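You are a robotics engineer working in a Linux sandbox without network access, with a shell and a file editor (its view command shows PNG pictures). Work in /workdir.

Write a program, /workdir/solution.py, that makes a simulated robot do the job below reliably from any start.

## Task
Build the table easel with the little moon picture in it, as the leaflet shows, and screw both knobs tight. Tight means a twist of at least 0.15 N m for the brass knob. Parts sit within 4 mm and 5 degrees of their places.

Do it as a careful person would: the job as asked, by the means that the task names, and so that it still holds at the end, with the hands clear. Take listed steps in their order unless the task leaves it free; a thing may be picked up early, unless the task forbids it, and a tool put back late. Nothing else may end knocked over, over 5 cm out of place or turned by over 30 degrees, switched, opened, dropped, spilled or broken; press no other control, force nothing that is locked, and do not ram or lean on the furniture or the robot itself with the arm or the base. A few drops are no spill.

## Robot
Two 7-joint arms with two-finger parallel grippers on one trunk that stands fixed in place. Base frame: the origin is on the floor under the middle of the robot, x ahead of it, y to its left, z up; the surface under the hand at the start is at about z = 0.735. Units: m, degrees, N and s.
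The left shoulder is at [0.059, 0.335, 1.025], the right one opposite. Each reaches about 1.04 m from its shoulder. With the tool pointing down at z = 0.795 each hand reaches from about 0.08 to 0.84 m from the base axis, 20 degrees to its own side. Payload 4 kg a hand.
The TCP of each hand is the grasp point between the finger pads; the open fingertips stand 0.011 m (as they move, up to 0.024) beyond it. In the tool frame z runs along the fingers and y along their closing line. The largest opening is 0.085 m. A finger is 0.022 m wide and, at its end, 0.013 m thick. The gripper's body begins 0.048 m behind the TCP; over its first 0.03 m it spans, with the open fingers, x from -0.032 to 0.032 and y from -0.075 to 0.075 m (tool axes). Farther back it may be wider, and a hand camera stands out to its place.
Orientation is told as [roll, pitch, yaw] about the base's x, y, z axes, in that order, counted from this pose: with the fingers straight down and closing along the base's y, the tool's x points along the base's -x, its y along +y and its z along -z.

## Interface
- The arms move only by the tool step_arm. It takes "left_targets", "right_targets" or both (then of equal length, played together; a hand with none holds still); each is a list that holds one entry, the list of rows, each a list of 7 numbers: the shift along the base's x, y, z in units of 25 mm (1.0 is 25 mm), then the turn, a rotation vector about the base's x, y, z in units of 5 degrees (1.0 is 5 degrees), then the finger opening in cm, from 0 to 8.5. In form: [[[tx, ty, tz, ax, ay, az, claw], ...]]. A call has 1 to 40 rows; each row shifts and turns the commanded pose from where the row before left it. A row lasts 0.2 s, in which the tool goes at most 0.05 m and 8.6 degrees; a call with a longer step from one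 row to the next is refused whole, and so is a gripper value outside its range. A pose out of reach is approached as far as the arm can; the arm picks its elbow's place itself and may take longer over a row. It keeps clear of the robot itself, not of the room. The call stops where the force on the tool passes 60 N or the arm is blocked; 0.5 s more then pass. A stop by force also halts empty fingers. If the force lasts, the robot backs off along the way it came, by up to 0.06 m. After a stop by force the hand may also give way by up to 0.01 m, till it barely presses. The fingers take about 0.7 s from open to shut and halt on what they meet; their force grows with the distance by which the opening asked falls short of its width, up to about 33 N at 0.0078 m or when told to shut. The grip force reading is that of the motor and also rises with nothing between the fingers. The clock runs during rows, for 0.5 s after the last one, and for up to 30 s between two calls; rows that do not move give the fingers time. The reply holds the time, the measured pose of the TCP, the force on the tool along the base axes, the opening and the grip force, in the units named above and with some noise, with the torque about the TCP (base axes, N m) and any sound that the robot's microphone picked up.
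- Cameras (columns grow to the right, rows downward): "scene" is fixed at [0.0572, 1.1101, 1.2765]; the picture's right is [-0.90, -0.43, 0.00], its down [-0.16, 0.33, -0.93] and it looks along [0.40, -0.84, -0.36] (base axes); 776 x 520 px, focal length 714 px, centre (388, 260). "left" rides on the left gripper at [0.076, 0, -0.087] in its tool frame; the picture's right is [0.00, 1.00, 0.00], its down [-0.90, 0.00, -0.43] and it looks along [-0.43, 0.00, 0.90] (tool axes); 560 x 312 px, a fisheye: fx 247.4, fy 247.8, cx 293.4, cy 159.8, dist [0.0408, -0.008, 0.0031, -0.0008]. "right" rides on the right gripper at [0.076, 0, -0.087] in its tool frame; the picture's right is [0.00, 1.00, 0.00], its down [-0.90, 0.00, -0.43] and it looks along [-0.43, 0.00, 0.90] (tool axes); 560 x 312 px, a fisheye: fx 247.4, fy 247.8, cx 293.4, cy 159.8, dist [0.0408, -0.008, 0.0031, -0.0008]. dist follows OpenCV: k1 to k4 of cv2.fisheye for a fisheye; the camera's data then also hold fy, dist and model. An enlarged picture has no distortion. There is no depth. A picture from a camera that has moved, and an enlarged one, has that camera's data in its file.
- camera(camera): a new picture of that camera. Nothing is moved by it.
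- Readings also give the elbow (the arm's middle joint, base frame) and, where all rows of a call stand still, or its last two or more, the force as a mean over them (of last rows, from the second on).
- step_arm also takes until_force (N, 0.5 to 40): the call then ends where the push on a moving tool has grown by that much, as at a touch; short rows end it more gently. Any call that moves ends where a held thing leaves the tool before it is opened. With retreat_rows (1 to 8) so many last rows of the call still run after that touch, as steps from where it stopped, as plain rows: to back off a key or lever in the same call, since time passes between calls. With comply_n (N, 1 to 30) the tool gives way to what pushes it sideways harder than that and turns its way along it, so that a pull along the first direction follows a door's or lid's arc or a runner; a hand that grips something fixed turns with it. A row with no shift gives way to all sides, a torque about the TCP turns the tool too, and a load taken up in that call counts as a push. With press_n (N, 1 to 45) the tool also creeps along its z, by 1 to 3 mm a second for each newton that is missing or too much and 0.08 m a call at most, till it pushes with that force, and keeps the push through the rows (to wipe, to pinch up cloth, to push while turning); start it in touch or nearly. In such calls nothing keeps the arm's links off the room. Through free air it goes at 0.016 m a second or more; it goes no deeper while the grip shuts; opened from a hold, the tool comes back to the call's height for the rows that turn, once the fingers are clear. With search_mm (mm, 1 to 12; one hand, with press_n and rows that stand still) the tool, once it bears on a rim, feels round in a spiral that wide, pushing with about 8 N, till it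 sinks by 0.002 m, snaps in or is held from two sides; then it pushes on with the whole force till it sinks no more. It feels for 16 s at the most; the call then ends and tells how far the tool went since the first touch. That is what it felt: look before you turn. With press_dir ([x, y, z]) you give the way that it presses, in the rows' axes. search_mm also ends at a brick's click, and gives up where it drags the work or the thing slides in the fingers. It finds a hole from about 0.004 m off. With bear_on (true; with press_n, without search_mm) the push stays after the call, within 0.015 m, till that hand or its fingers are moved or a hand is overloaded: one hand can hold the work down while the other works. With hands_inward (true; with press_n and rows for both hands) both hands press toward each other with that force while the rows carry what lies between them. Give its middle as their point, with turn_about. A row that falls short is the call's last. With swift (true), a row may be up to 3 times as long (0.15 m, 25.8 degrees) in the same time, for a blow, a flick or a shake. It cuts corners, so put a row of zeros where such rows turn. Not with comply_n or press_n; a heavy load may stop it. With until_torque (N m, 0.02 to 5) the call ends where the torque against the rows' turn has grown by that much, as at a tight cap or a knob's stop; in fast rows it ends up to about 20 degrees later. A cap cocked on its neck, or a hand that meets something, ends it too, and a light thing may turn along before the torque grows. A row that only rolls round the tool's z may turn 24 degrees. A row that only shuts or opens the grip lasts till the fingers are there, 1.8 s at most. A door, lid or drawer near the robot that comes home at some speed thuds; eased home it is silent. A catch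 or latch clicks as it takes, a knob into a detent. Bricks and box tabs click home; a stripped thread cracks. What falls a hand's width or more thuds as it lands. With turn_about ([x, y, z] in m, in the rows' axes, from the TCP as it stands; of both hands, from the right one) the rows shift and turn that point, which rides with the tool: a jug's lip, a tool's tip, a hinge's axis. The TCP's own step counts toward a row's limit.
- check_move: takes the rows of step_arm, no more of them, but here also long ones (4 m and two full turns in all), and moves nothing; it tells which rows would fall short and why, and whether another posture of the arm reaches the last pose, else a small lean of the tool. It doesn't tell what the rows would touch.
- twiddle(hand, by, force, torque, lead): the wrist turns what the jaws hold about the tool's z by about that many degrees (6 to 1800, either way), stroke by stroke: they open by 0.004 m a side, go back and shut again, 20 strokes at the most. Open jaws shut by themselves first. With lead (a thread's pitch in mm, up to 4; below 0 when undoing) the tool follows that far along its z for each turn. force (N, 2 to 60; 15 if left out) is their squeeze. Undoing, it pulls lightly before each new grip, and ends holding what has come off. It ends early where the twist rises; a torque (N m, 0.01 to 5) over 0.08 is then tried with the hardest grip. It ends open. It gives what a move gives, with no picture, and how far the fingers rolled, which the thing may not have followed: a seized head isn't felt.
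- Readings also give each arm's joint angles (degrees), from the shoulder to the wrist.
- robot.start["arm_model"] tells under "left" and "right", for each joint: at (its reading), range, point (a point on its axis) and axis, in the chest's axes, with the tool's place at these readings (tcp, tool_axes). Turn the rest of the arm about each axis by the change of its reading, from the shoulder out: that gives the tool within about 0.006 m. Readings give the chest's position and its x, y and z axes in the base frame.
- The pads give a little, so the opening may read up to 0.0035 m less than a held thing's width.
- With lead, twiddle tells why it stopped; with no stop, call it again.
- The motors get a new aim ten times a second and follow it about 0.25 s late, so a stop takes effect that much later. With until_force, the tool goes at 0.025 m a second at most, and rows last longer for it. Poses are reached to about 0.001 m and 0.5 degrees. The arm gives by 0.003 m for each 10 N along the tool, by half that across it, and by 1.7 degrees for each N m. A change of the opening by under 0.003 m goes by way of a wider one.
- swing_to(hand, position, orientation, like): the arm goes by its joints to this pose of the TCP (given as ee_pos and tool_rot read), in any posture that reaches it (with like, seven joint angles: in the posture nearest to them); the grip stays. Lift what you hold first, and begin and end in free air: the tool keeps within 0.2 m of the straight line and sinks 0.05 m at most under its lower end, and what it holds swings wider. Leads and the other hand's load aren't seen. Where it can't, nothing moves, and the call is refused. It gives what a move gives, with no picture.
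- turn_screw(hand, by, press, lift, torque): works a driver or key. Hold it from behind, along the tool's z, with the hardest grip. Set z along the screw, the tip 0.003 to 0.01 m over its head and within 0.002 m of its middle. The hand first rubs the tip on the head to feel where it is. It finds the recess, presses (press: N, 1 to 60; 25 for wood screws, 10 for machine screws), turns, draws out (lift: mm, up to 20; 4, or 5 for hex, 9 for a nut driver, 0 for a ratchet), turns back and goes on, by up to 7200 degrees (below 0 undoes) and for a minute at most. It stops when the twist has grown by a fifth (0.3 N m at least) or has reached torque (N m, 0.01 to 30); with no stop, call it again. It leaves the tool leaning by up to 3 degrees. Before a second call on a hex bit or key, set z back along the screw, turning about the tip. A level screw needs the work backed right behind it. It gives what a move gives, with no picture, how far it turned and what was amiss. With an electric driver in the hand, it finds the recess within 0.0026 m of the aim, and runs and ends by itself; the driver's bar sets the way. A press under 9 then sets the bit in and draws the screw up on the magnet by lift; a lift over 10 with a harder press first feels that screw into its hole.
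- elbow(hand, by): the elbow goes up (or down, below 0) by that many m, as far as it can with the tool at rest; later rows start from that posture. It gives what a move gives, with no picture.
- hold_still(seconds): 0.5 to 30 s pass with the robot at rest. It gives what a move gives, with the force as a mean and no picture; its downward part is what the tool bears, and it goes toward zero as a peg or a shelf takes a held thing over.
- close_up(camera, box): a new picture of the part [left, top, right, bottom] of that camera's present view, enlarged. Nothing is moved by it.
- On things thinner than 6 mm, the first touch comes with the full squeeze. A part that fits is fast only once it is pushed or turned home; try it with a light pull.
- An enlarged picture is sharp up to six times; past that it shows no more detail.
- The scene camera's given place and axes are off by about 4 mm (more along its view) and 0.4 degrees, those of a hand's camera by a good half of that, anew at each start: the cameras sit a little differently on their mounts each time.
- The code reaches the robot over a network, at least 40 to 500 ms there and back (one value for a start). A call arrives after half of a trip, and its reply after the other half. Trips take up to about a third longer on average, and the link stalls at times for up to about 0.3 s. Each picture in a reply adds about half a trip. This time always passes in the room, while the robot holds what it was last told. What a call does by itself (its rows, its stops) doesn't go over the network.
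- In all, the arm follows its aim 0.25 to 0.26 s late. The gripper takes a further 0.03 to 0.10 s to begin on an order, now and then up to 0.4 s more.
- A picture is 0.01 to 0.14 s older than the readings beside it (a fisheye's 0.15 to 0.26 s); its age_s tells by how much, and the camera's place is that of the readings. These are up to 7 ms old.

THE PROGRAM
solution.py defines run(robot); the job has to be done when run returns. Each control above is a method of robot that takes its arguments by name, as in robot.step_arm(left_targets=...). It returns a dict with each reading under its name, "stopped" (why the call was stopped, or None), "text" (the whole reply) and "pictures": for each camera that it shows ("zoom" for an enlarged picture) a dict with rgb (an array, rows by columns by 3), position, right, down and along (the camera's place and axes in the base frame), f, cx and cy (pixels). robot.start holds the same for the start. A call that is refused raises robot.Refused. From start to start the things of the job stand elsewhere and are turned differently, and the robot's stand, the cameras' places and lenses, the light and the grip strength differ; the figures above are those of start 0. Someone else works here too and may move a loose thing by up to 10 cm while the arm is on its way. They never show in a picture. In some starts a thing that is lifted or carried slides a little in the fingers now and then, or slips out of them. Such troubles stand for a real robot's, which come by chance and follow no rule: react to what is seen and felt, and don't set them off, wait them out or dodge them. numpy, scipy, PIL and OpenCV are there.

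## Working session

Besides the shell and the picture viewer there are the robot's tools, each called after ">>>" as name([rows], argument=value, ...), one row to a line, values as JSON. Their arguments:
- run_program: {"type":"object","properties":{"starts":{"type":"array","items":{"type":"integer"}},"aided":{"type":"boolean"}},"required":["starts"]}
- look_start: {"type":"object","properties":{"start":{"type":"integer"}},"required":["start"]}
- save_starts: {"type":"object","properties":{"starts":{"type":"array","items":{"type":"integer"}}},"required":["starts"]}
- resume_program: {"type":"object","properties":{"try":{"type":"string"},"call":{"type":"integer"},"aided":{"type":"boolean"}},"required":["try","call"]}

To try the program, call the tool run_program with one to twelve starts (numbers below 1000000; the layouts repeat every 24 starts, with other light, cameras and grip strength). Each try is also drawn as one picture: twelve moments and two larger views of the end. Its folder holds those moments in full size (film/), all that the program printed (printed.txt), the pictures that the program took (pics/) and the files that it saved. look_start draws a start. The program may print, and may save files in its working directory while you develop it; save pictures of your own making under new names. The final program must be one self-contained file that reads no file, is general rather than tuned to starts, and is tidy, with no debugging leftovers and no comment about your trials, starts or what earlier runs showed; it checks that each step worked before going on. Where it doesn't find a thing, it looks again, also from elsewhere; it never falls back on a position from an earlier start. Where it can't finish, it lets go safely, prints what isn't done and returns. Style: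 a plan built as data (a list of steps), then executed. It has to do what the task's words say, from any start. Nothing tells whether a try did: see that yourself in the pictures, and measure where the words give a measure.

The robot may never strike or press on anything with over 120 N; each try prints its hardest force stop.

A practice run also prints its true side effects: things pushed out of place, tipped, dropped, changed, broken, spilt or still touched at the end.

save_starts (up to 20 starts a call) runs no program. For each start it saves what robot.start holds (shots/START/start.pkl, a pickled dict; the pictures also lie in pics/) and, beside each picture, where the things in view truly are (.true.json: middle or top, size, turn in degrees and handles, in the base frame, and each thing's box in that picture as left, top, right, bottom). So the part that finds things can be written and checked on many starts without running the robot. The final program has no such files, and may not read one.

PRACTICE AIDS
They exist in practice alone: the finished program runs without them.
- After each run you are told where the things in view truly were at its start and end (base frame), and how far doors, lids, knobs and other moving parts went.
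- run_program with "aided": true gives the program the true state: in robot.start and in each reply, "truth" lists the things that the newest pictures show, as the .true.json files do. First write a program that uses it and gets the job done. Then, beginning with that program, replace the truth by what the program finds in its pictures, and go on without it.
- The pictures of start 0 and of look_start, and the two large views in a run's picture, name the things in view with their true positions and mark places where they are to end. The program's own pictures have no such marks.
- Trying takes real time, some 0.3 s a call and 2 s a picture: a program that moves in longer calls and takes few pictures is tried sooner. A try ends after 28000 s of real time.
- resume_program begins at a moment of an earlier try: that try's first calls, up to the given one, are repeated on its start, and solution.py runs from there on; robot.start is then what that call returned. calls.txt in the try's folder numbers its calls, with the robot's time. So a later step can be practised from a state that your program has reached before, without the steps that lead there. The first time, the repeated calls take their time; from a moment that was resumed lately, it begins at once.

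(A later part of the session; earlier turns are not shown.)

```bash
cd /workdir; cat src/60_finding.py
```

```text
# ---------------------------------------------------------------- finding the parts

KIT = (BASE, PICTURE, LEDGE, BAR, MAST, MAST, KNOB, KNOB)
MORE_SPOTS = ((0.25, 0.1), (0.25, 0.35), (0.05, 0.15), (0.1, -0.15), (0.1, -0.42), (0.3, 0.22), (0.12, 0.5))


def look_down(work, x, y, lean=0):
    """A wide picture of the table around a point, which is given from the table's front edge."""
    arm = work.arm_at(y)
    work.go(arm, arm.within_reach(viewpoint(np.array([work.edge + x, y, TABLE_Z]), 0.43, 0, lean, 180)))
    return work.picture(arm)


def find_table(work):
    """Find the table's front edge and the leaflet that stands on it."""
    views = []
    for x, y, yaw in ((0.55, 0.22, 90), (0.5, 0.25, 180)):
        for arm in work.arms:
            work.go(arm, viewpoint(np.array([x, y * arm.side, TABLE_Z]), 0.45, 0, 0, yaw * arm.side))
        views += [work.picture(arm) for arm in work.arms]
    table = best_fit(TABLE, [on_table(x, 0, 0) for x in np.arange(0.2, 0.7, 0.015)], views, Boxes(), 3.5,
                     spread=(20, 0.01, 0.01, 0.01, 0.01, 0.3))
    if table is None:
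        raise Trouble('the edge of the table is not in sight')
    work.edge = table[0, 3]
    for arm in work.arms:
        arm.park = viewpoint(np.array([work.edge + 0.15, 0.28 * arm.side, TABLE_Z]), 0.45, -45 * arm.side, 12, 180)
        work.park(arm)
    work.views = views + [work.picture(arm) for arm in work.arms]
    guesses = [on_table(work.edge + x, y, -90) for x in (0.21, 0.235) for y in np.arange(-0.45, 0.15, 0.02)]
    leaflet = best_fit(LEAFLET, guesses, work.views, Boxes(), 3.5, spread=(20, 20, 0.05, 0.02, 0.02, 3))
    if leaflet is None:
        raise Trouble('the leaflet is not in sight')
    work.leaflet = LEAFLET.boxes.at(leaflet)
    work.room = TABLE.boxes.at(on_table(work.edge, 0, 0)) + work.leaflet.grown(0.004)


def more_and_more(work, views):
    """The views as they are, and then again and again with one more, from another place."""
    yield views
    for spot in MORE_SPOTS:
        views.append(look_down(work, *spot, lean=10))
        yield views


def search_table(work, shape, views, part=None, tolerance=0.6):
    """Find a thing that rests on the table in its usual way."""
    for views in more_and_more(work, views):
        pose = search(shape, views, work.screens(part), work.area, tolerance)
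        if pose is not None:
            return pose
    raise Trouble(f'the {shape.name} is not in sight')


def calibrate(work, base, views):
    """Find how each camera sits on its hand, from near views of the base."""
    for arm in work.arms:
        for yaw, lean, azimuth in ((180, 15, 0), (90, 25, -90), (250, 10, -45)):
            work.go(arm, arm.within_reach(viewpoint(base.middle, 0.24, azimuth * arm.side, lean, yaw * arm.side)))
            views = views + [work.picture(arm, [base])]
        work.park(arm)
    base.pose = fit(BASE, base.pose, views, work.leaflet, windows=(8, 6, 4, 3, 2, 1, 1), calibrate=True)
    if min(support(BASE, base.pose, [view], work.leaflet)[1] for view in views[-6:]) < ENOUGH_EDGES:
        raise Trouble('the base did not stay in its place')


def find_holder(work, views):
    """Fit the holder that the picture stands in; where it does not show well, it is taken to be right under it."""
    picture = work.one(PICTURE)
    standing = picture.pose
    if not work.all(HOLDER):
        work.parts.append(Part(HOLDER, standing))
    holder = work.one(HOLDER)
    holder.pose, holder.lost = HOLDER.laid(standing)[1], False
    picture.put(standing, None)
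    work.refit(holder, views, (3, 3, 0.05, 0.02, 0.02, 1), holder.pose,
               [shift(x * MM) for x in (0, 6, -6, 12, -12, 18, -18)], FINE)
    picture.put(standing, holder)


def find_parts(work):
    """Find every part of the kit, and note where other things stand."""
    views, work.views, work.parts = work.views, [], []
    for x, ys in ((0.16, (0.62, 0.42, 0.08)), (0.12, (-0.08, -0.42))):
        views += [look_down(work, x, y) for y in ys]
        work.park(work.arm_at(ys[0]))
    for shape in KIT:
        work.parts.append(Part(shape, search_table(work, shape, views, tolerance=3.5 if shape is BASE else 0.6)))
        if shape is BASE:
            calibrate(work, work.one(BASE), views)
        if shape is PICTURE:
            find_holder(work, views)
    work.room += clutter(views, work.solids() + work.leaflet, ((work.edge + 0.005, work.edge + 0.435), (-0.8, 0.9)))


# ---------------------------------------------------------------- finding a part again

def free_places(work, shape):
    taken = [part.place for part in work.all(shape)]
    return [place for place in FITTINGS[shape].places if not any(place is other for other in taken)]


def caught_at(work, shape, pose):
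    """The free place on the easel that a thing at this pose is part of the way into, or None."""
    for place in free_places(work, shape) if shape in FITTINGS else ():
        local = inverse(work.one(BASE).pose @ SEAT @ place) @ pose
        x, y, height = apply(local, shape.middle) - shape.middle
        if np.hypot(x, y) < 0.015 and -0.005 < height < FITTINGS[shape].entry + 0.03 and local[2, 2] > 0.9:
            return place
    return None


def search_anyhow(work, part, views, area, ruled_out, enough):
    """The pose of a part that may lie any way up, on other things or on its way into the easel; or None."""
    shape, screens, seat = part.shape, work.screens(part), work.one(BASE).pose @ SEAT

    def allowed(pose):
        above = apply(pose, shape.core)[:, 2].min() > TABLE_Z - 3 * MM
        return above and has_room(shape, pose, ruled_out) and (
            caught_at(work, shape, pose) is not None or has_room(shape, pose, screens))

    ways = ((0, 0), (0, 0.012), (0, 0.03), (0, 0.055)) if shape is KNOB else ((0, 0), (0, 0.014), (6, 0), (13, 0), (22, 0))
    stances = [(rest, slope, height) for _, rest in shape.rests for slope, height in ways
               if shape.boxes.at(rest).corners()[..., 2].max() < 0.05 or not (slope or height)]
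    guesses = list(itertools.islice(filter(allowed, guess(shape, stances, views, screens, area)), 100))
    guesses += [seat @ place @ shift(z=height) @ about(shape.middle, tilt) for place in free_places(work, shape)
                for height in np.arange(0, FITTINGS[shape].entry + 0.012, 0.011)
                for tilt in (np.eye(4), spin(Y, 6), spin(Y, -6), spin(X, 12))]
    return best_fit(shape, guesses, views, screens, 0.8, allowed, enough, spread=ANYHOW,
                    windows=MEDIUM if shape is KNOB else COARSE)


def look_around(work, part):
    """Near pictures of a part, from three sides."""
    idle = [arm for arm in work.arms if not work.held(arm)]
    arm, views = max(idle, key=lambda arm: arm.slack(frame(part.middle) @ DOWN)), []
    for leans in ((10, 25), (35, 50), (35, 50)):
        work.aim(arm, [part], 0.27, leans, lambda sight: -sum(sight @ view.pose[:3, 2] for view in views))
        views.append(work.picture(arm, [part]))
    return views


def note_how_it_lies(work, part, views):
    """A part that was found may lie flat on the table, stand in its holder, or have dropped into its place."""
    flat, place = part.shape.laid(part.pose)[1], caught_at(work, part.shape, part.pose)
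    if place is not None:
        in_base = SEAT @ FITTINGS[part.shape].settling @ place
        if sits(work, part, in_base, views):
            part.carrier, part.local, part.place = work.one(BASE), in_base, place
    elif part.shape.near(part.pose, flat, 2.5 * MM, 10):
        part.pose = flat
        work.refit(part, views, NUDGED, windows=FINE)
        if part.shape is PICTURE and abs(flat[2, 3] - TABLE_Z - PICTURE.rest[2, 3]) < 0.1 * MM:
            find_holder(work, views)


def find_fallen(work, part, views):
    """Find a part however it lies: roughly from above, and then from near by."""
    ruled_out = Boxes()
    for views in more_and_more(work, views):
        pose = search_anyhow(work, part, views, work.area, ruled_out, 0.4)
        if pose is not None:
            part.put(pose, None)
            near, area = look_around(work, part), [(at - 0.13, at + 0.13) for at in part.middle[:2]]
            pose = search_anyhow(work, part, near, area, Boxes(), ENOUGH_EDGES)
            if pose is not None:
                part.pose = pose
                return note_how_it_lies(work, part, near)
            ruled_out += part.boxes()
    raise Trouble(f'the {part.shape.name} is not in sight')


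def has_moved(work, part, views):
    """Whether the views show the place of a loose part, but not the part."""
    screens, core = work.screens(part), apply(part.pose, part.shape.core)
    in_sight = max(view.shows(core, screens).mean() for view in views) > 0.7
    return in_sight and support(work.whole(part), part.pose, views, screens, 2.0)[1] < 0.4


def review(work):
    """Get ready for a move: find the parts that are not where they were, and park the hands, empty."""
    idle = [arm for arm in work.arms if not work.held(arm)]
    for arm in idle:
        work.park(arm)
    views = [work.picture(arm) for arm in idle]
    for part in work.parts:
        if part.place is None and part.shape is not HOLDER and not any(map(part.rides, work.arms)):
            part.lost = part.lost or has_moved(work, part, views)
    picture, holder = work.one(PICTURE), work.one(HOLDER)
    if picture.carrier is holder:
        picture.lost = holder.lost = picture.lost or holder.lost
    for part in work.parts:
        if part.lost and part.shape in FITTINGS:
            find_fallen(work, part, views)
        elif part.lost:
            part.pose = search_table(work, work.whole(part), views, part, 1.5)
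        part.lost = False
    for arm in work.arms:
        if work.held(arm):
            put_back(work, arm)
        work.park(arm)
```

```bash
cd /workdir; cat src/70_mounting.py src/80_plan.py; cat build.sh; cat dev/tail.py
```

```text
# ---------------------------------------------------------------- mounting

Fitting = namedtuple('Fitting', 'shape places settling turns way entry rise')
SAG = shift(z=-SOCKET_DEPTH / 2) @ spin(X, -0.65) @ shift(z=SOCKET_DEPTH / 2)
SHOULDER = MAST_LENGTH - SOCKET_DEPTH
THREAD = 0.005
FITTINGS = {fitting.shape: fitting for fitting in (
    Fitting(MAST, [shift(x, 0, -SOCKET_DEPTH) for x in MAST_X], SAG, (0, 90, 180, 270),
            [(0, 0, 0.075), (0, 0, 0.048)], SOCKET_DEPTH, 0.04),
    Fitting(LEDGE, [shift(y=0.0008)], np.eye(4), [0], [(0, 0, 0.175), (0, 0, 0.157)], SHOULDER, 0.04),
    Fitting(PICTURE, [SAG @ shift(0, -0.015, PLATE)], shift(y=0.0005), [0],
            [(0, -0.03, 0.04), (0, -0.005, 0.02)], 0.006, 0.045),
    Fitting(BAR, [SAG @ shift(z=SHOULDER - 0.006)], shift(y=0.0008), [0],
            [(0, 0, 0.06), (0, 0, 0.038)], STUD_LENGTH, 0.04),
    Fitting(KNOB, [SAG @ shift(x, 0, SHOULDER + PLATE) for x in MAST_X], shift(z=THREAD), ALL_ROUND,
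            [(0, 0, 0.045), (0, 0, 0.022)], STUD_LENGTH - PLATE, 0.04),
)}


def targets(fitting, base_pose, place):
    return [base_pose @ SEAT @ place @ spin(Z, turn) for turn in fitting.turns]


def workable(work, spare):
    """Whether, with the base where it is, each part can be brought to its place with so much reach to spare."""
    base_pose = work.one(BASE).pose
    built = BASE.boxes.at(base_pose)

    def can_put(arm, fitting, place):
        standing = work.room + built + (work.one(PICTURE).boxes() if fitting.shape in (MAST, LEDGE) else Boxes())
        puts = ((grip, placing(target, grip, fitting.way)) for grip in MOUNTING_GRIPS[fitting.shape]
                for target in targets(fitting, base_pose, place))
        return any(min(map(arm.slack, poses)) > spare and room_to_open(arm, grip, poses, standing)
                   for grip, poses in puts)

    for fitting in FITTINGS.values():
        spots = [part.middle for part in work.all(fitting.shape)]
        arms = [arm for arm in work.arms if all(arm.slack(frame(spot) @ DOWN) > 0.02 for spot in spots)]
        arms = arms or [work.arm_at(np.mean(spots, axis=0)[1])]
        for place in far_first(fitting.places, base_pose, arms[0]):
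            if not any(can_put(arm, fitting, place) for arm in arms):
                return False
            built += fitting.shape.boxes.at(base_pose @ SEAT @ place)
    return True


def far_first(places, base_pose, arm):
    return sorted(places, key=lambda place: -distance(base_pose @ place, frame(arm.shoulder)))


def choose_mounting(work, part):
    """A move that takes a loose part to a free place on the easel, or None."""
    base, fitting = work.one(BASE), FITTINGS[part.shape]
    ways_to_hold = holds(work, part, MOUNTING_GRIPS[part.shape], fitting.rise)
    return first(choose_move(work, part, ways_to_hold, targets(fitting, base.pose, place), fitting.way, place)
                 for place in far_first(free_places(work, part.shape), base.pose, work.arm_at(part.middle[1])))


def choose_staging(work, part):
    """A move that rights a part, or sets it, or the holder with it, where it can be mounted from; or None."""
    def suits():
        handy = work.arm_at(part.middle[1]).slack(frame(part.middle + 0.08 * Z) @ DOWN) > 0.015
        return handy and choose_mounting(work, part)

    if part.shape.laid(part.pose)[0]:
        return choose_righting(work, part)
    return choose_shift(work, part.carrier or part, suits)


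def see_easel(work, views, spread):
    return work.refit(work.one(BASE), views, spread, windows=COARSE if spread is ON_TABLE else MEDIUM)


def sits(work, part, in_base, views):
    """Whether the views show a part at this pose on the easel."""
    base = work.one(BASE)
    work.refit(base, views, (4, 4, 0.05, 0.02, 0.02, 3), windows=COARSE[1:])
    target, tilt = base.pose @ in_base, 0.02 if part.shape is KNOB else 2
    pose = best_fit(part.shape, [target, part.pose], views, work.screens(part), 1.0,
                    spread=(2, 2, 3, tilt, tilt, tilt), pivot=target @ frame(part.shape.middle), windows=MEDIUM)
    return pose is not None and part.shape.near(pose, target, 3.5 * MM, 4)


class Insertion:
    """A held part on its way into its place, with the other hand's camera watching."""

    def __init__(self, work, move):
        self.work, self.fitting, self.move = work, FITTINGS[move.part.shape], move
        self.arm, self.part, self.watcher, self.base = move.arm, move.part, work.other(move.arm), work.one(BASE)
        self.in_base = inverse(self.base.pose) @ move.target
        self.settled = SEAT @ self.fitting.settling @ inverse(SEAT) @ self.in_base

    def tool_at(self, *offset):
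        """The tool's pose that holds the part at an offset from its place."""
        return self.base.pose @ self.in_base @ shift(*offset) @ inverse(self.part.local)

    @property
    def height(self):
        """How high the part is over its place."""
        return (inverse(self.base.pose @ self.in_base) @ self.part.pose)[2, 3]

    def tool_over(self, height):
        """The tool's pose after a straight move along the way in, till the part is so high over its place."""
        up = self.move.target[:3, 2]
        return shift(*up * (height - self.height + (self.arm.pose - self.arm.aim)[:3, 3] @ up)) @ self.arm.aim

    def watch(self, merit=None):
        """A picture of the part and the easel; with a merit, from a new place that is good by it."""
        subjects = [self.part, self.base]
        if merit:
            put = self.base.pose @ self.in_base @ self.move.grip.pose
            swept = Boxes.join(hand_boxes(OPEN).at(pose) for pose in (put, put @ STAND_OFF))
            self.work.aim(self.watcher, subjects, 0.33, (35, 50, 65), merit, keep_off=swept, aside=0.12)
        return self.work.picture(self.watcher, subjects)

    def watch_across(self, view):
        return self.watch(lambda sight: -1.5 * abs(sight @ view.pose[:3, 2]))

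    def line_up(self):
        """Bring the part just over its place, measuring the easel and how the part sits in the fingers."""
        work, arm, part = self.work, self.arm, self.part
        watched = self.watch(lambda sight: 0.5 * abs(sight @ arm.pose[:3, 1]))
        self.measure([work.picture(arm, [part]), watched], ON_TABLE)
        work.settle(arm, self.tool_at(*self.fitting.way[0]))
        work.settle(arm, self.tool_at(*self.fitting.way[1]))
        views = [work.picture(arm, [part]), self.watch()]
        self.measure(views + [self.watch_across(views[-1])], NUDGED)
        work.settle(arm, self.tool_at(0, 0, self.fitting.way[1][2]))

    def measure(self, views, spread):
        """Fit the easel and the held part; where one is not plain to see, look from elsewhere."""
        for again in (True, True, False):
            self.base.lost = not see_easel(self.work, views, spread)
            if not self.base.lost and self.measure_grip(views):
                return
            if again:
                views = [views[0], *views[2:], self.watch_across(views[-1])]
        raise Trouble(f'the {(self.base if self.base.lost else self.part).shape.name} is not plain to see')

    def measure_grip(self, views):
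        """Fit the held part; it is to be gripped anew if it has slid so far that it cannot go in like that."""
        work, arm, part, grip = self.work, self.arm, self.part, self.move.grip
        before, seen = part.local, find_in_hand(work, arm, views[:1] if part.shape is KNOB else views)
        if not part.shape.near(part.local, inverse(grip.pose), 3 * MM, 7):
            poses = placing(self.base.pose @ self.in_base, grip._replace(pose=inverse(part.local)), self.fitting.way)
            if part.shape is KNOB or not room_to_open(arm, grip, poses, work.obstacles(arm)):
                raise Trouble(f'the {part.shape.name} has slid in the fingers')
        if part.shape is KNOB:
            part.local = before
            work.refit(part, views, (2, 0.4, 0.5, 0.02, 0.02, 0.02), arm.pose, windows=FINE)
        return seen or part.shape is KNOB

    def press(self, path, force, **options):
        self.work.drive(self.arm, path, press_n=force, press_dir=(-self.move.target[:3, 2]).tolist(), **options)

    def ease_in(self):
        """Feel round for the way in where the part has caught on a rim; True if it then sank.

        Only a mast is held firmly enough for the robot's own search; the others are rocked to and fro, lightly.
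        """
        arm, axes, sunk = self.arm, self.arm.aim[:3, :3], max(self.height - 0.012, 0.003)
        if self.part.shape is MAST:
            self.press([arm.aim], 10, rest=2, search_mm=3)
            if self.height < sunk:
                self.work.drive(arm, glide(arm.aim, frame(arm.aim[:3, 3], axes), angle=1.5))
        for radius in (1.2, 1.8, 2.4) * (self.part.shape is not MAST):
            if self.height > sunk:
                ring = [apply(frame(axes=self.move.target[:3, :3]) @ spin(Z, angle), radius * MM * X)
                        for angle in range(0, 361, 45)]
                self.press([shift(*offset) @ arm.aim for offset in ring] + [arm.aim], 3)
        return self.height < sunk

    def push_home(self):
        """Slide the part down to its place; True once it is there."""
        entry = self.fitting.entry
        stages = (entry + 0.003, 4, 0.005), (max(entry - 0.006, 0.002), 2.5, 0.0006), (0.002, 6, 0.004), (0.002, 6, 0.004)
        for height, force, pace in stages:
            if self.height > height + 2 * MM and self.work.feel(self.arm, self.tool_over(height), force, pace) > MM:
                if not self.ease_in():
                    return False
        if self.height < 5 * MM:
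            self.press([self.arm.aim], 10, rest=7)
        return abs(self.height) < 5 * MM

    def start_thread(self):
        """Set the knob on its stud and give it a first turn; True if it went on."""
        work, arm, entry = self.work, self.arm, self.fitting.entry
        work.park(self.watcher)
        roll(work, arm, -STROKE - arm.wrist, until_torque=0.3)
        above = apply(self.base.pose @ self.in_base, (entry + 0.003) * Z)
        work.settle(arm, shift(*above - self.part.pose[:3, 3]) @ arm.pose)
        if work.feel(arm, self.tool_over(0), 3, pace=0.0007) > entry - 0.002:
            work.drive(arm, [arm.aim], rest=2, press_n=8, search_mm=3)
        if self.height > entry - MM:
            return False
        work.drive(arm, [arm.aim @ shift(z=0.8 * MM)])
        roll(work, arm, STROKE - arm.wrist, until_torque=0.1)
        return True

    def carry_out(self):
        work, arm, part = self.work, self.arm, self.part
        work.go(arm, self.tool_at(*self.fitting.way[0]))
        for _ in range(3):
            self.line_up()
            if self.start_thread() if part.shape is KNOB else self.push_home():
                break
            work.settle(arm, self.tool_over(self.fitting.way[1][2]))
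            work.settle(arm, self.tool_at(*self.fitting.way[0]))
        else:
            raise Trouble(f'the {part.shape.name} does not go in')
        release(work, arm, self.move.grip, self.base)
        if not confirm(work, arm, part, self.settled, [self.watch()] if part.shape is not KNOB else []):
            part.put(part.pose, None)
            part.lost = True
            raise Trouble(f'the {part.shape.name} does not sit in its place')
        part.place = self.move.place


def confirm(work, arm, part, in_base, views):
    """Whether a part that the hand has just let go of sits on the easel, seen from several places if need be."""
    base = work.one(BASE)
    for leans in (None, (45, 60), (25,)):
        if leans:
            work.aim(arm, [part, base], 0.3, leans, lambda sight: -abs(sight @ views[-1].pose[:3, 2]))
        views = views + [work.picture(arm, [part, base])]
        if sits(work, part, in_base, views):
            part.local = in_base
            return True
    return False


# ---------------------------------------------------------------- the knobs

STROKE = 145
TIGHT, TIGHT_ENOUGH = 0.22, 0.185
FOOT_ENDS = [(x, y, cost) for x in (-0.066, 0.066) for y, cost in ((0.064, 0), (-0.039, 0.2))]
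FOOT_TOUCHES = pinches(shift(z=0.011), 0.0, FOOT_ENDS, ALL_ROUND, (45, 30, 60, -30), low=0.0)
ROLLING = Boxes.spans((-45, 45, -45, 45, -31, 24), (-78, 78, -78, 78, -81, -31), (-104, 104, -104, 104, -230, -81))


def roll(work, arm, angle, **options):
    """Turn the hand about its own axis; returns why it was stopped, if it was."""
    angles = np.linspace(0, angle, 2 + int(abs(angle) / 10))[1:]
    return work.drive(arm, [arm.aim @ spin(Z, a) for a in angles], rest=0, **options)


def regrip(work, arm, seated, wrist):
    """Let go of the knob, turn the last joint back to an angle and grip again, well above the bar."""
    work.drive(arm, [arm.pose], rest=0)
    work.set_claw(arm, 0.036)
    if arm.has_sunk(arm.joints):
        work.order(arm, 'elbow', arm.aim, hand=arm.name, by=0.4)
    if arm.wrist > wrist + 20:
        roll(work, arm, wrist - arm.wrist, until_torque=0.3)
    arm.claw = 0.0
    work.drive(arm, [arm.aim @ shift(z=(inverse(arm.aim) @ seated)[2, 3] - 0.004)], rest=2)
    if arm.width < 0.02:
        raise Trouble('the knob is not between the fingers')


def tighten(work, arm, seated, pressing):
    """Turn a knob on in small steps, reading the twist after each; True once it is tight."""
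    for _ in range(4):
        regrip(work, arm, seated, 0)
        work.drive(arm, [arm.aim], rest=5 if pressing else 0, **pressing)
        twists = [0.0] * 10
        while (inverse(arm.pose) @ seated)[2, 3] > 0 and arm.wrist < 120:
            roll(work, arm, 8 if np.mean(twists[-2:]) < 0.08 else 3, **pressing)
            twists.append(-arm.torque @ arm.pose[:3, 2])
            if np.mean(twists[-3:]) > TIGHT or np.mean(twists[-10:]) > TIGHT_ENOUGH:
                return True
        if len(twists) > 16 and np.mean(twists[-4:]) < 0.07:
            break
    return False


def run_down(work, arm, seated, steadied):
    """Turn a knob down its thread till it is tight; an easel that is not steadied is pressed down through the knob."""
    for stroke in range(1, 19):
        regrip(work, arm, seated, -STROKE)
        if roll(work, arm, STROKE - arm.wrist, until_torque=0.1) or stroke % 9 == 0:
            if tighten(work, arm, seated, {} if steadied else {'press_n': 10}):
                return
    raise Trouble('the knob does not come tight')


def way_to_foot(work, arm, keep_off):
    """A path to stand off from a foot of the easel, and the pose just over that foot; or None."""
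    hand, obstacles = hand_boxes(0.0), work.obstacles(arm) + keep_off
    overs = [(touch.cost, shift(z=LIFT) @ work.one(BASE).pose @ touch.pose) for touch in FOOT_TOUCHES]
    options = [(cost + max(arm.strain(over), arm.strain(over @ STAND_OFF)), over) for cost, over in overs]
    roomy = (over for cost, over in sorted(options, key=lambda option: option[0]) if cost < np.inf
             and hand.at(over).gap(obstacles) > 0.008 and hand.at(shift(z=-LIFT) @ over).gap(work.room) > 0.004)
< truncated lines 294-316 >
...finally:
        work.drive(arm, glide(arm.aim, over, step=0.006) + glide(over, over @ STAND_OFF, step=0.015))


# ---------------------------------------------------------------- the steps

def attempt(action, *arguments):
    try:
        action(*arguments)
    except (Trouble, ArithmeticError, LookupError, ValueError, cv2.error) as trouble:
        print(f'  {trouble}')


def next_move(work, subject, choose):
    """The move that `choose` finds; if there is none, one that clears the way for it."""
    move = choose() or choose_clearing(work, subject, choose)
    if not move:
        for arm in work.arms:
            work.lower_elbow(arm)
        move = choose() or choose_clearing(work, subject, choose)
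    if not move:
        raise Trouble(f'there is no way to move the {subject.shape.name}')
    return move


def place_base(work):
    """Turn and shift the base to where the arms can build on it."""
    review(work)
    base = work.one(BASE)
    yaw = heading(base.pose[:3, 0])
    turns = [wrap(90 - yaw), 0, wrap(-90 - yaw)]
    carry(work, next_move(work, base, lambda: choose_shift(work, base, lambda: workable(work, 0.015), turns)))


def mount(work, shape):
    """Put one loose part of a kind in its place, or make a move that prepares for it."""
    def loose():
        return sorted((part for part in work.all(shape) if part.place is None), key=lambda part: part.middle[0])

    def choose():
        return first(way(work, part) for way in (choose_mounting, choose_staging) for part in loose())

    count = len(loose())
    review(work)
    if len(loose()) < count:
        return
    move = next_move(work, loose()[0], choose)
    if move.place is None:
        carry(work, move)
    else:
        pick_up(work, move)
        Insertion(work, move).carry_out()


def screw_tight(work):
    """Take hold of a knob that sits loosely on its stud, and screw it tight."""
    review(work)
    base, knob = work.one(BASE), next(part for part in work.all(KNOB) if part.place is not None and not part.tight)
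    ways_to_hold = holds(work, knob, MOUNTING_GRIPS[KNOB], 0.0)
    if not ways_to_hold:
        raise Trouble('the knob is out of reach')
    arm, grip = ways_to_hold[0].arm, ways_to_hold[0].grip
    work.aim(arm, [knob, base], 0.3, (30, 45), like=knob.pose @ grip.pose)
    if not see_easel(work, [work.picture(arm, [base])], ON_TABLE):
        base.lost = True
        raise Trouble('the easel is no longer where it was')
    work.go(arm, knob.pose @ grip.pose @ STAND_OFF)
    in_base = SEAT @ knob.place
    with steadying(work, work.other(arm), ROLLING.at(knob.pose @ grip.pose)) as steadied:
        see_easel(work, [work.picture(arm, [base])], NUDGED)
        work.set_claw(arm, 0.045)
        try:
            work.settle(arm, knob.pose @ grip.pose @ shift(z=-0.03))
            if work.feel(arm, knob.pose @ grip.pose, 6) > 3 * MM:
                raise Trouble('the fingers do not get round the knob')
            run_down(work, arm, base.pose @ in_base @ grip.pose, steadied)
        finally:
            open_and_leave(work, arm, 0.045)
    if not confirm(work, arm, knob, in_base, []):
        raise Trouble('the knob does not sit down on the bar')
    knob.tight = True


def return_holder(work):
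    review(work)
    holder = work.one(HOLDER)
    sites = [shift(-nearer) @ work.holder_home for nearer in (0, 0.012, 0.024)]
    carry(work, next_move(work, holder, lambda: first(choose_carry(work, holder, site) for site in sites)))


def lower_and_let_go(work, arm):
    """Lower the held part till it rests on something, and open the fingers."""
    work.feel(arm, shift(z=TABLE_Z - arm.pose[2, 3]) @ arm.pose, 3)
    release(work, arm, work.held(arm).origin[2])


def clear_hands(work):
    """Put down whatever is held and park both hands."""
    for arm in work.arms:
        for way_down in (put_back, lower_and_let_go):
            if work.held(arm):
                attempt(way_down, work, arm)
        if arm.park is not None:
            attempt(work.park, arm)


# ---------------------------------------------------------------- the plan

def in_place(shape, count):
    return lambda work: sum(part.place is not None for part in work.all(shape)) >= count


def knobs_tight(count):
    return lambda work: sum(part.tight for part in work.parts) >= count


def parts_are_found(work):
    return len(work.parts) > len(KIT)


def base_is_set(work):
    return parts_are_found(work) and (work.mounted(work.one(BASE)) or workable(work, 0.008))


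def holder_is_home(work):
    home = work.holder_home
    return home is None or all(holder.carrier is None and distance(holder.pose, home) < 0.035
                               and angle_between(holder.pose, home) < 18 for holder in work.all(HOLDER))


Step = namedtuple('Step', 'words action arguments done')
MOST_TRIES = 12
PLAN = [
    Step('find the table', find_table, (), lambda work: len(work.leaflet.poses) > 0),
    Step('find the parts', find_parts, (), parts_are_found),
    Step('set the base within reach', place_base, (), base_is_set),
    Step('put in the first mast', mount, (MAST,), in_place(MAST, 1)),
    Step('put in the second mast', mount, (MAST,), in_place(MAST, 2)),
    Step('slide the ledge down the masts', mount, (LEDGE,), in_place(LEDGE, 1)),
    Step('stand the picture on the ledge', mount, (PICTURE,), in_place(PICTURE, 1)),
    Step('put the top bar on the studs', mount, (BAR,), in_place(BAR, 1)),
    Step('put the first knob on its stud', mount, (KNOB,), in_place(KNOB, 1)),
    Step('screw the first knob tight', screw_tight, (), knobs_tight(1)),
    Step('put the second knob on its stud', mount, (KNOB,), in_place(KNOB, 2)),
    Step('screw the second knob tight', screw_tight, (), knobs_tight(2)),
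    Step('put the picture holder back', return_holder, (), holder_is_home),
]


def run(robot):
    """Work at the first step of the plan that is not done, till all are or one has been tried too often."""
    work, tries = Workplace(robot), Counter()
    while (step := first(step for step in PLAN if not step.done(work))) and tries[step.words] < MOST_TRIES:
        print(step.words)
        tries[step.words] += 1
        attempt(step.action, work, *step.arguments)
    clear_hands(work)
    if step:
        print('not done:', '; '.join(later.words for later in PLAN[PLAN.index(step):]
                                     if later is step or not later.done(work)))
#!/bin/bash
# build.sh [dev] [extra python lines]
cd /workdir; cat src/*.py > solution.py
if [ "$1" = dev ]; then cat dev/tail.py >> solution.py; shift; for l in "$@"; do echo "$l" >> solution.py; done; fi
python3 -m py_compile solution.py


# ================= development wrapper =================
import pickle, sys, time, traceback, io, glob, os, warnings
warnings.filterwarnings('ignore', message='Gimbal')
_RESUME = None  # (run folder, checkpoint name)
_run = run
class _P(pickle.Pickler):
    def persistent_id(s, o):
        if isinstance(o, Shape): return ('shape', o.name)
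        if isinstance(o, _Log): return ('robot',)
        if isinstance(o, np.ndarray) and o.shape == (4, 4):
            for i, f in enumerate(FITTINGS.values()):
                for j, p in enumerate(f.places):
                    if p is o: return ('place', i, j)
        if isinstance(o, (Part, Arm, Workplace, Boxes, View)): return None
    def reducer_override(s, o):
        return NotImplemented
class _U(pickle.Unpickler):
    def find_class(s, m, n):
        return globals()[n] if n in ('Part', 'Arm', 'Workplace', 'Boxes', 'View', 'Grip', 'Move') else super().find_class(m, n)
    def persistent_load(s, p):
        if p[0] == 'shape': return next(v for v in globals().values() if isinstance(v, Shape) and v.name == p[1])
        if p[0] == 'robot': return _state['robot']
        return list(FITTINGS.values())[p[1]].places[p[2]]
_state = {}
def _note(*a):
    with open('trace.txt', 'a') as f: print(*a, file=f)
def _fmt(pose):
    return '(%.1f %.1f %.1f | %.1f %.1f %.1f)' % (*(pose[:3, 3] * 1e3), *Rotation.from_matrix(pose[:3, :3]).as_euler('xyz', degrees=True))
class _Log:
    def __init__(s, robot, start=None, n=0):
        s.r, s.start, s.Refused, s.n, s.clock, s.truth = robot, start or robot.start, robot.Refused, n, 0, None
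    def __getattr__(s, name):
        def call(**k):
            s.n += 1
            who = '/'.join(f.name for f in traceback.extract_stack()[-7:-1] if f.name not in ('order', 'call', '<lambda>', 'run', '_run', 'wrapped'))
            try: r = getattr(s.r, name)(**k)
            except s.Refused as e:
                _note(s.n, name, 'REFUSED', e, who); raise
            s.clock = r.get('clock', s.clock)
            opts = {a: (np.round(v, 3).tolist() if not isinstance(v, str) else v) for a, v in k.items() if 'targets' not in a}
            line = ''
            for h in ('left', 'right'):
                if (h + '_targets' in k or k.get('hand') == h) and h + '_ee_pos' in r:
                    line += ' %s n%d p%s r%s F%s T%s w%.1f' % (h[0].upper(), len(k.get(h + '_targets', [[]])[0]), np.round(np.array(r[h + '_ee_pos']) * 1e3, 1).tolist(), r[h + '_tool_rot'], r[h + '_ft_force'], r[h + '_wrist_torque'], r[h + '_gripper_width'] * 1e3)
            extra = [l for l in r['text'].split('\n') if not l.startswith(("left_", "right_", "clock", "chest", "truth", "stopped")) and 'joints allow' not in l and 'as far as the arm can: row 1' not in l and l.strip()] if name not in ('close_up', 'camera') else ''
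            _note(s.n, 't%.1f' % s.clock, name, opts or '', line, 'STOP[%s]' % r['stopped'].replace('the force on the tool changed by as much as was asked', 'touch').replace('; the commanded pose now lies on the row\'s line, as far along as the tool got', '').replace('stopped in ', '').replace('; the commanded pose is now the measured one', '') if r.get('stopped') else '', str(extra)[:400] if extra else '', '<%s>' % who)
            if name in ('close_up', 'camera') and r.get('truth'):
                s.truth = r['truth']
                with open('truth.pkl', 'ab') as f: pickle.dump((s.n, r['truth']), f)
            return r
        return call
_refit = Workplace.refit
def wrapped(self, part, views, *a, **k):
    before = part.pose
    ok = _refit(self, part, views, *a, **k)
    sh = [round(float(support(self.whole(part), part.pose, [v], self.screens(part))[1]), 2) for v in views[-4:]]
    _note('   refit', part.shape.name, round(float(ok), 2) or False, _fmt(part.pose), 'moved', _fmt(inverse(before) @ part.pose), sh)
    with open('fits.pkl', 'ab') as f:
        pickle.dump(dict(n=self.robot.n, name=part.shape.name, ok=ok, before=before, pose=part.pose, views=[(v.n, v.mount.copy(), v.blockers.poses, v.blockers.halves) for v in views],
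                         parts=[(p.shape.name, p.pose) for p in self.parts], k=self.parts.index(part) if part in self.parts else -1), f)
    return ok
Workplace.refit = wrapped
_picture = Workplace.picture
def _pic(self, arm, *a, **k):
    v = _picture(self, arm, *a, **k); v.n = self.robot.n
    with open('view%d.pkl' % v.n, 'wb') as f:
        pickle.dump(dict(n=v.n, arm=arm.name, given=v.given, focal=v.focal, centre=v.centre, jpg=cv2.imencode('.jpg', _state['rgb'], [cv2.IMWRITE_JPEG_QUALITY, 97, cv2.IMWRITE_JPEG_SAMPLING_FACTOR, cv2.IMWRITE_JPEG_SAMPLING_FACTOR_444])[1], blockers=(v.blockers.poses, v.blockers.halves), mount=arm.mount.copy(),
                         parts=[(p.shape.name, p.pose) for p in self.parts]), f)
    return v
Workplace.picture = _pic
_vinit = View.__init__
def _vi(self, picture, *a):
    _state['rgb'] = picture['rgb']; _vinit(self, picture, *a)
View.__init__ = _vi
_sits = sits
def sits(work, part, in_base, views):
    ok = _sits(work, part, in_base, views)
    target, tilt = work.one(BASE).pose @ in_base, 0.02 if part.shape is KNOB else 2
    pose = fit(part.shape, target, views, work.screens(part), spread=(2, 2, 3, tilt, tilt, tilt), pivot=target @ frame(part.shape.middle), windows=MEDIUM)
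    _note('   sits', part.shape.name, ok, _fmt(inverse(target @ frame(part.shape.middle)) @ pose @ frame(part.shape.middle)), [round(float(support(part.shape, pose, [v], work.screens(part), 1.0)[1]), 2) for v in views])
    return ok
_search_anyhow = search_anyhow
def search_anyhow(work, part, views, *a):
    t0 = time.process_time(); pose = _search_anyhow(work, part, views, *a)
    _note('   anyhow', part.shape.name, [v.n for v in views], pose is not None and (_fmt(pose), part.shape.laid(pose)[0], part.shape.lies_flat(pose), [round(float(support(part.shape, pose, [v], work.screens(part), 0.8)[1]), 2) for v in views]), 'cpu%.0f' % (time.process_time() - t0))
    return pose
_pick_up = pick_up
def pick_up(work, move):
    _note('   MOVE', move.part.shape.name, move.arm.name, 'grip', _fmt(move.grip.pose), 'from', _fmt(move.part.pose), 'to', _fmt(move.target), 'mount' if move.place is not None else 'SHIFT')
    return _pick_up(work, move)
def _checkpointed(k, step):
    def action(work, *a):
        _note('==', k, step.words, 'call', work.robot.n, 'cpu%.0f' % time.process_time())
        try:
            state = dict(work.__dict__); state.pop('views', None)
            sys.modules.setdefault(Part.__module__, type(sys)('m')).__dict__.update({c.__name__: c for c in (Part, Arm, Workplace, Boxes, View, Grip, Move)})
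            with open('cp%d.pkl' % work.robot.n, 'wb') as f: _P(f).dump((k, state, work.robot.start))
        except Exception as e: _note('no checkpoint', repr(e))
        try: return step.action(work, *a)
        except Exception as e:
            _note('!! TROUBLE' if isinstance(e, Trouble) else '!! TROUBLE CRASH ' + traceback.format_exc(), e, '/'.join(f.name for f in traceback.extract_tb(e.__traceback__)[1:])); raise
        finally:
            for p in work.parts: _note('     ', p.shape.name, _fmt(p.pose), 'placed' if p.place is not None else '', 'lost' if p.lost else '')
    return step._replace(action=action)
def run(robot):
    global PLAN, Workplace
    np.set_printoptions(suppress=True, linewidth=200, precision=3)
    steps = [_checkpointed(k, s) for k, s in enumerate(PLAN)]
    log = _state['robot'] = _Log(robot)
    if _RESUME:
        with open('%s/cp%d.pkl' % _RESUME, 'rb') as f: _, state, log.start = _U(f).load()
        log.n = _RESUME[1]
        def init(self, robot): self.__dict__.update(state); self.views = []; _FIX(self)
        Workplace.__init__ = init
    PLAN[:] = steps[:_LAST]
    if _EXP:
        def exp(work):
            r = work.robot.hold_still(seconds=0.5)
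            for a in work.arms: a.read(r); a.aim = a.pose; a.claw = min(OPEN, a.width)
            _state['done'] = True; _EXP(work)
        PLAN[:] = [Step('experiment', exp, (), lambda w: 'done' in _state)]
    try: _run(log)
    except Exception:
        print(sys.exc_info()[1], '/'.join('%s:%d' % (f.name, f.lineno) for f in traceback.extract_tb(sys.exc_info()[2])[3:]))
    _note('END t', log.clock, 'calls', log.n, 'cpu', time.process_time())
_LAST = None
_FIX = lambda work: None
_EXP = None
```

```bash
cd /workdir; sed -n 315,344p src/40_workplace.py; sed -n 1,72p src/50_handling.py; sed -n 288,319p src/70_mounting.py; ls runs | tail -20; ls dev
```

```text
                path += path[-1:] + glide(a, b, long_way and abs(wrap(swing_twist(a)[1] - swing_twist(b)[1])) > 1)
        end = rehearse(arm, joints, path, moving, obstacles, margin)
        if end is not None:
            return path, end
    return None


def detour(arm, goal, moving, obstacles, tries=500):
    """A clear path by way of random poses, using the joints' whole range; or None."""
    if moving.at(goal).gap(obstacles) < 0 or arm.slack(goal) < 0:
        return None
    dice, margin = np.random.default_rng(0), margin_between(arm.aim, goal, moving, obstacles)
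    reached = [([arm.aim], arm.joints)]
    for _ in range(tries):
        path, joints = reached[int(len(reached) * dice.random() ** 2)]
        swing, twist = swing_twist(path[-1])
        axes = rodrigues(swing * dice.random() ** 0.5) @ (spin(Z, twist + dice.normal(0, 50)) @ DOWN)[:3, :3]
        around = (path[-1] if dice.random() < 0.7 else goal)[:3, 3]
        leg = glide(path[-1], frame(around + dice.normal((0, 0.02 * arm.side, 0.06), 0.06), axes))
        joints = rehearse(arm, joints, leg, moving, obstacles, margin, arm.limits)
        if joints is not None:
            reached.append((path + leg + leg[-1:], joints))
            for long_way in (False, True):
                rest = glide(leg[-1], goal, long_way)
                end = rehearse(arm, joints, rest, moving, obstacles, margin, arm.limits)
                if end is not None:
                    return reached[-1][0][1:] + rest, end
    return None


# ---------------------------------------------------------------- grips and carrying

Grip = namedtuple('Grip', 'pose width cost')
Hold = namedtuple('Hold', 'cost arm grip rise')
Move = namedtuple('Move', 'arm part grip rise target way place')
STAND_OFF = shift(z=-0.06)
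LIFT = 0.012
GENTLE = 0.007
IN_HAND = (2, 0.8, 2, 0.5, 2, 0.5)
SMALL_SLIPS = [shift(x * MM, 0, z * MM) @ spin(Y, turn) for x, z, turn in (
    (0, 0, 0), (8, 0, 0), (-8, 0, 0), (0, 7, 0), (0, 0, 8), (0, 0, -8))]
WIDE_SLIPS = [shift(x * MM, 0, z * MM) @ about(0.015 * Z, spin(Y, turn))
              for turn in (0, 9, -9, 18, -18, 27, -27, 36, -36) for x in (0, 8, -8, 16, -16) for z in (0, 7, 14)]


def pinches(floor, width, spots, turns, leans, low=0.002, beyond=0.007):
    """Grips in a part's frame. The fingertips end `low` over a floor frame, around a spot (x, y, cost) of it.

    At turn 0 they close along the floor's y, with the camera toward -x; a lean above 0 raises the camera.
    Leaning fingers reach up to `beyond` past the spot.
    """
    grips = []
    for (x, y, cost), turn, (rank, lean) in itertools.product(spots, turns, enumerate(leans)):
        tip = shift(-np.clip(lean * 0.0003, -beyond, beyond), 0, low + 0.011 * abs(np.sin(np.radians(lean))))
        pose = floor @ shift(x, y) @ spin(Z, turn) @ tip @ spin(Y, lean) @ DOWN @ shift(z=-fingertip(width))
        grips.append(Grip(pose, width, cost + 0.1 * rank))
    return grips


def slat_grips(*sections):
    """Grips across a slat, whichever way up it lies; a section is (roll, middle, floor, width), in mm."""
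    return [grip for roll, y, z, width in sections
            for grip in pinches(spin(X, roll) @ shift(0, y * MM, z * MM), width * MM, MIDDLE, BOTH_WAYS,
                                (0, 15, -15, 30, -30, 45, 58))]


def knob_grips():
    """Grips for a knob that stands or lies, and slanting ones that turn it from the one way to the other."""
    on_side, on_dome = (inverse(rest) for _, rest in KNOB.rests[1:])
    grips = pinches(np.eye(4), KNOB_WIDTH, CENTRE, ALL_ROUND, (0, 20, -20, 35, -35, 50))
    grips += pinches(on_dome, KNOB_WIDTH, CENTRE, ALL_ROUND, (0,))
    for turn in ALL_ROUND:
        grips += pinches(spin(Z, turn) @ on_side, KNOB_WIDTH, [(0.006, 0, 0)], BOTH_WAYS, (0,))
    for floor, (leans, beyond) in itertools.product((shift(z=-KNOB_DROP), on_dome),
                                                    (((55, 62), 0.005), ((-35, -28), 0.002))):
        grips += pinches(floor, KNOB_WIDTH, [(0, 0, 0.3)], ALL_ROUND, leans, beyond=beyond)
    return grips


BOTH_WAYS = (0, 180)
KNOB_WIDTH, KNOB_DROP = 0.0255, 0.004
CENTRE = [(0, 0, 0)]
MIDDLE = [(0, 0, 0), (0.02, 0, 0.2), (-0.02, 0, 0.2)]
ALONG_MAST = [(0.1, 0, 0), (0.085, 0, 0.15), (0.12, 0, 0.15), (0.14, 0, 0.4), (0.07, 0, 0.5)]
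MOUNTING_GRIPS = {
    MAST: pinches(inverse(MAST.rest), 0.014, ALONG_MAST, [180], (-25, -12, 0, 10))
    + pinches(inverse(MAST.rest), 0.014, ALONG_MAST, [0], (25, 12, 0, 40, -10)),
    LEDGE: pinches(shift(0, -0.0265, PLATE), 0.005, CENTRE, BOTH_WAYS, (0,), low=0.0006),
    PICTURE: pinches(shift(z=0.086), 0.015, MIDDLE, BOTH_WAYS, (0, 15, -15)),
    BAR: pinches(shift(y=-0.0075), 0.043, MIDDLE, BOTH_WAYS, (0, 15, -15, 30, -30)),
    KNOB: pinches(np.eye(4), KNOB_WIDTH, CENTRE, ALL_ROUND, (0,)),
}
SHIFTING_GRIPS = {
    BASE: pinches(SEAT @ shift(z=-0.027), 0.034, CENTRE, BOTH_WAYS, (0, 20, -20)),
    MAST: pinches(inverse(MAST.rest), 0.014, [(0.085, 0, 0), (0.05, 0, 0.3), (0.12, 0, 0.3), (0.02, 0, 0.6)],
                  BOTH_WAYS, (0, 25, -25)),
    LEDGE: slat_grips((0, -7.5, 0, 43), (180, 7.5, -9, 43), (-90, -6, -8, 12), (90, 9, 7, 18)),
    PICTURE: MOUNTING_GRIPS[PICTURE],
    HOLDER: (pinches(np.eye(4), 0.08, [(0, -0.029, 0)], [-90], (50, 60))
             + pinches(np.eye(4), 0.08, [(0, -0.029, 0.1)], [90], (-30, -22, -38))),
    BAR: slat_grips((0, -7.5, 0, 43), (180, 7.5, -18, 43), (-90, -9, -8, 18), (90, 9, 7, 18)),
    KNOB: knob_grips(),
    """A path to stand off from a foot of the easel, and the pose just over that foot; or None."""
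    hand, obstacles = hand_boxes(0.0), work.obstacles(arm) + keep_off
    overs = [(touch.cost, shift(z=LIFT) @ work.one(BASE).pose @ touch.pose) for touch in FOOT_TOUCHES]
    options = [(cost + max(arm.strain(over), arm.strain(over @ STAND_OFF)), over) for cost, over in overs]
    roomy = (over for cost, over in sorted(options, key=lambda option: option[0]) if cost < np.inf
             and hand.at(over).gap(obstacles) > 0.008 and hand.at(shift(z=-LIFT) @ over).gap(work.room) > 0.004)
    for over in itertools.islice(roomy, 16):
        found = route(arm, arm.aim, arm.joints, over @ STAND_OFF, hand, obstacles)
        if found and rehearse(arm, found[1], glide(over @ STAND_OFF, over), hand, obstacles, 0.005) is not None:
            return found[0], over
    return None


@contextmanager
def steadying(work, arm, keep_off):
    """Hold the easel down by a foot with the tips of a shut hand, so that it cannot turn; tells if that hand can."""
    found = way_to_foot(work, arm, keep_off)
    if not found:
        yield False
        return
    path, over = found
    work.set_claw(arm, 0.0)
    work.travel(arm, path)
    try:
        if work.feel(arm, over, 6) or not work.feel(arm, shift(z=-LIFT - 0.006) @ over, 3, pace=0.002):
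            raise Trouble('the foot of the easel is not where it was seen')
        work.drive(arm, [arm.aim], rest=8, press_n=12, press_dir=[0, 0, -1], bear_on=True)
        yield True
    finally:
        work.drive(arm, glide(arm.aim, over, step=0.006) + glide(over, over @ STAND_OFF, step=0.015))


021_start11
022_start11
023_start11
024_start11
025_start27
025_start28
025_start31
025_start35
026_start24
026_start25
026_start26
026_start29
026_start30
026_start32
026_start36
026_start37
026_start39
026_start41
026_start43
026_start51
ds.py
e1.py
e2.py
e3.py
e4.py
e5.py
iktest.py
kall.sh
kin.py
lay.py
lib.py
meas.py
meas2.py
meas3.py
mont.py
p1.pkl
ph.py
plan_view.py
prof.py
rl.py
show.py
src_v3
sub.py
t1.py
t2.py
t3.py
t4.py
t5.py
t6.py
t7.py
t8.py
t9.py
tail.py
tr.sh
tw.py
u1.py
u2.py
u3.py
v1.py
v1b.py
v2.py
v3.py
v4.py
w6.py
why.py
why2.py
whyh.py
xlib.py
```

```bash
cd /workdir; ls runs/026_start39 | grep -v -E '^(cp|view)' ; cat runs/026_start39/printed.txt | tail -30; cat dev/tw.py; cat dev/tr.sh; dev/tr.sh runs/026_start39 312 375 230
```

```text
calls.txt
film.png
fits.pkl
printed.txt
solution.py
trace.txt
truth.pkl
find the table
find the parts
set the base within reach
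put in the first mast
put in the second mast
slide the ledge down the masts
slide the ledge down the masts
stand the picture on the ledge
put the top bar on the studs
  the top bar is no longer where it was
put the top bar on the studs
put the first knob on its stud
screw the first knob tight
put the second knob on its stud
put the second knob on its stud
screw the second knob tight
import re,sys,numpy as np
from scipy.spatial.transform import Rotation as R
for r in sys.argv[1:]:
    print(r); prev=None; out=''
    for l in open(f'/workdir/runs/{r}/trace.txt'):
        if l.startswith('!!') and 'screw' in l: out+='\n'+l.strip()[:80]
        if l.startswith('== ') and 'screw' in l: out+='\n'+l.strip()
        m=re.search(r'^(\d+) .* ([LR]) n\d+ p(\[.*?\]) r(\[.*?\]) F(\[.*?\]) T(\[.*?\]) w([\d.]+)',l)
        if not m: continue
        p,rot,F,T=(np.array(eval(m[k])) for k in (3,4,5,6)); M=R.from_euler('xyz',rot,degrees=True); z=M.apply([0,0,-1])
        d=0 if prev is None else (M*prev.inv()).as_rotvec(degrees=True)@z; prev=M
        if 'tighten/roll' in l: out+=' %.2f/%.1f/%.0f'%(-T@z,float(m[7]),p[2]%100)
        elif 'run_down/tighten/drive' in l: out+='\n   %s press z%.1f:'%(m[1],p[2]%100)
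        elif 'run_down/roll' in l: out+=' [%d%s]'%(d%360 if d<-20 else d,'S%.2f'%(-T@z) if 'STOP' in l else '')
    print(out)
#!/bin/bash
# tr.sh run from to : compact trace
awk -v a=$2 -v b=$3 '/^[0-9]/{n=$1} n>=a&&n<=b' /workdir/runs/$1/trace.txt | grep -v close_up | sed -E "s/\[\"(left|right) joints allow[^\"]*\"(\]|, )//; s/step_arm +//; s/travel\/drive/tr/; s/\/drive>/>/; s/<.*\/([a-z_]+\/[a-z_]+)>/<\1>/; s/, / /g; s/'//g" | cut -c1-${4:-200}awk: fatal: cannot open file `/workdir/runs/runs/026_start39/trace.txt' for reading: No such file or directory
```

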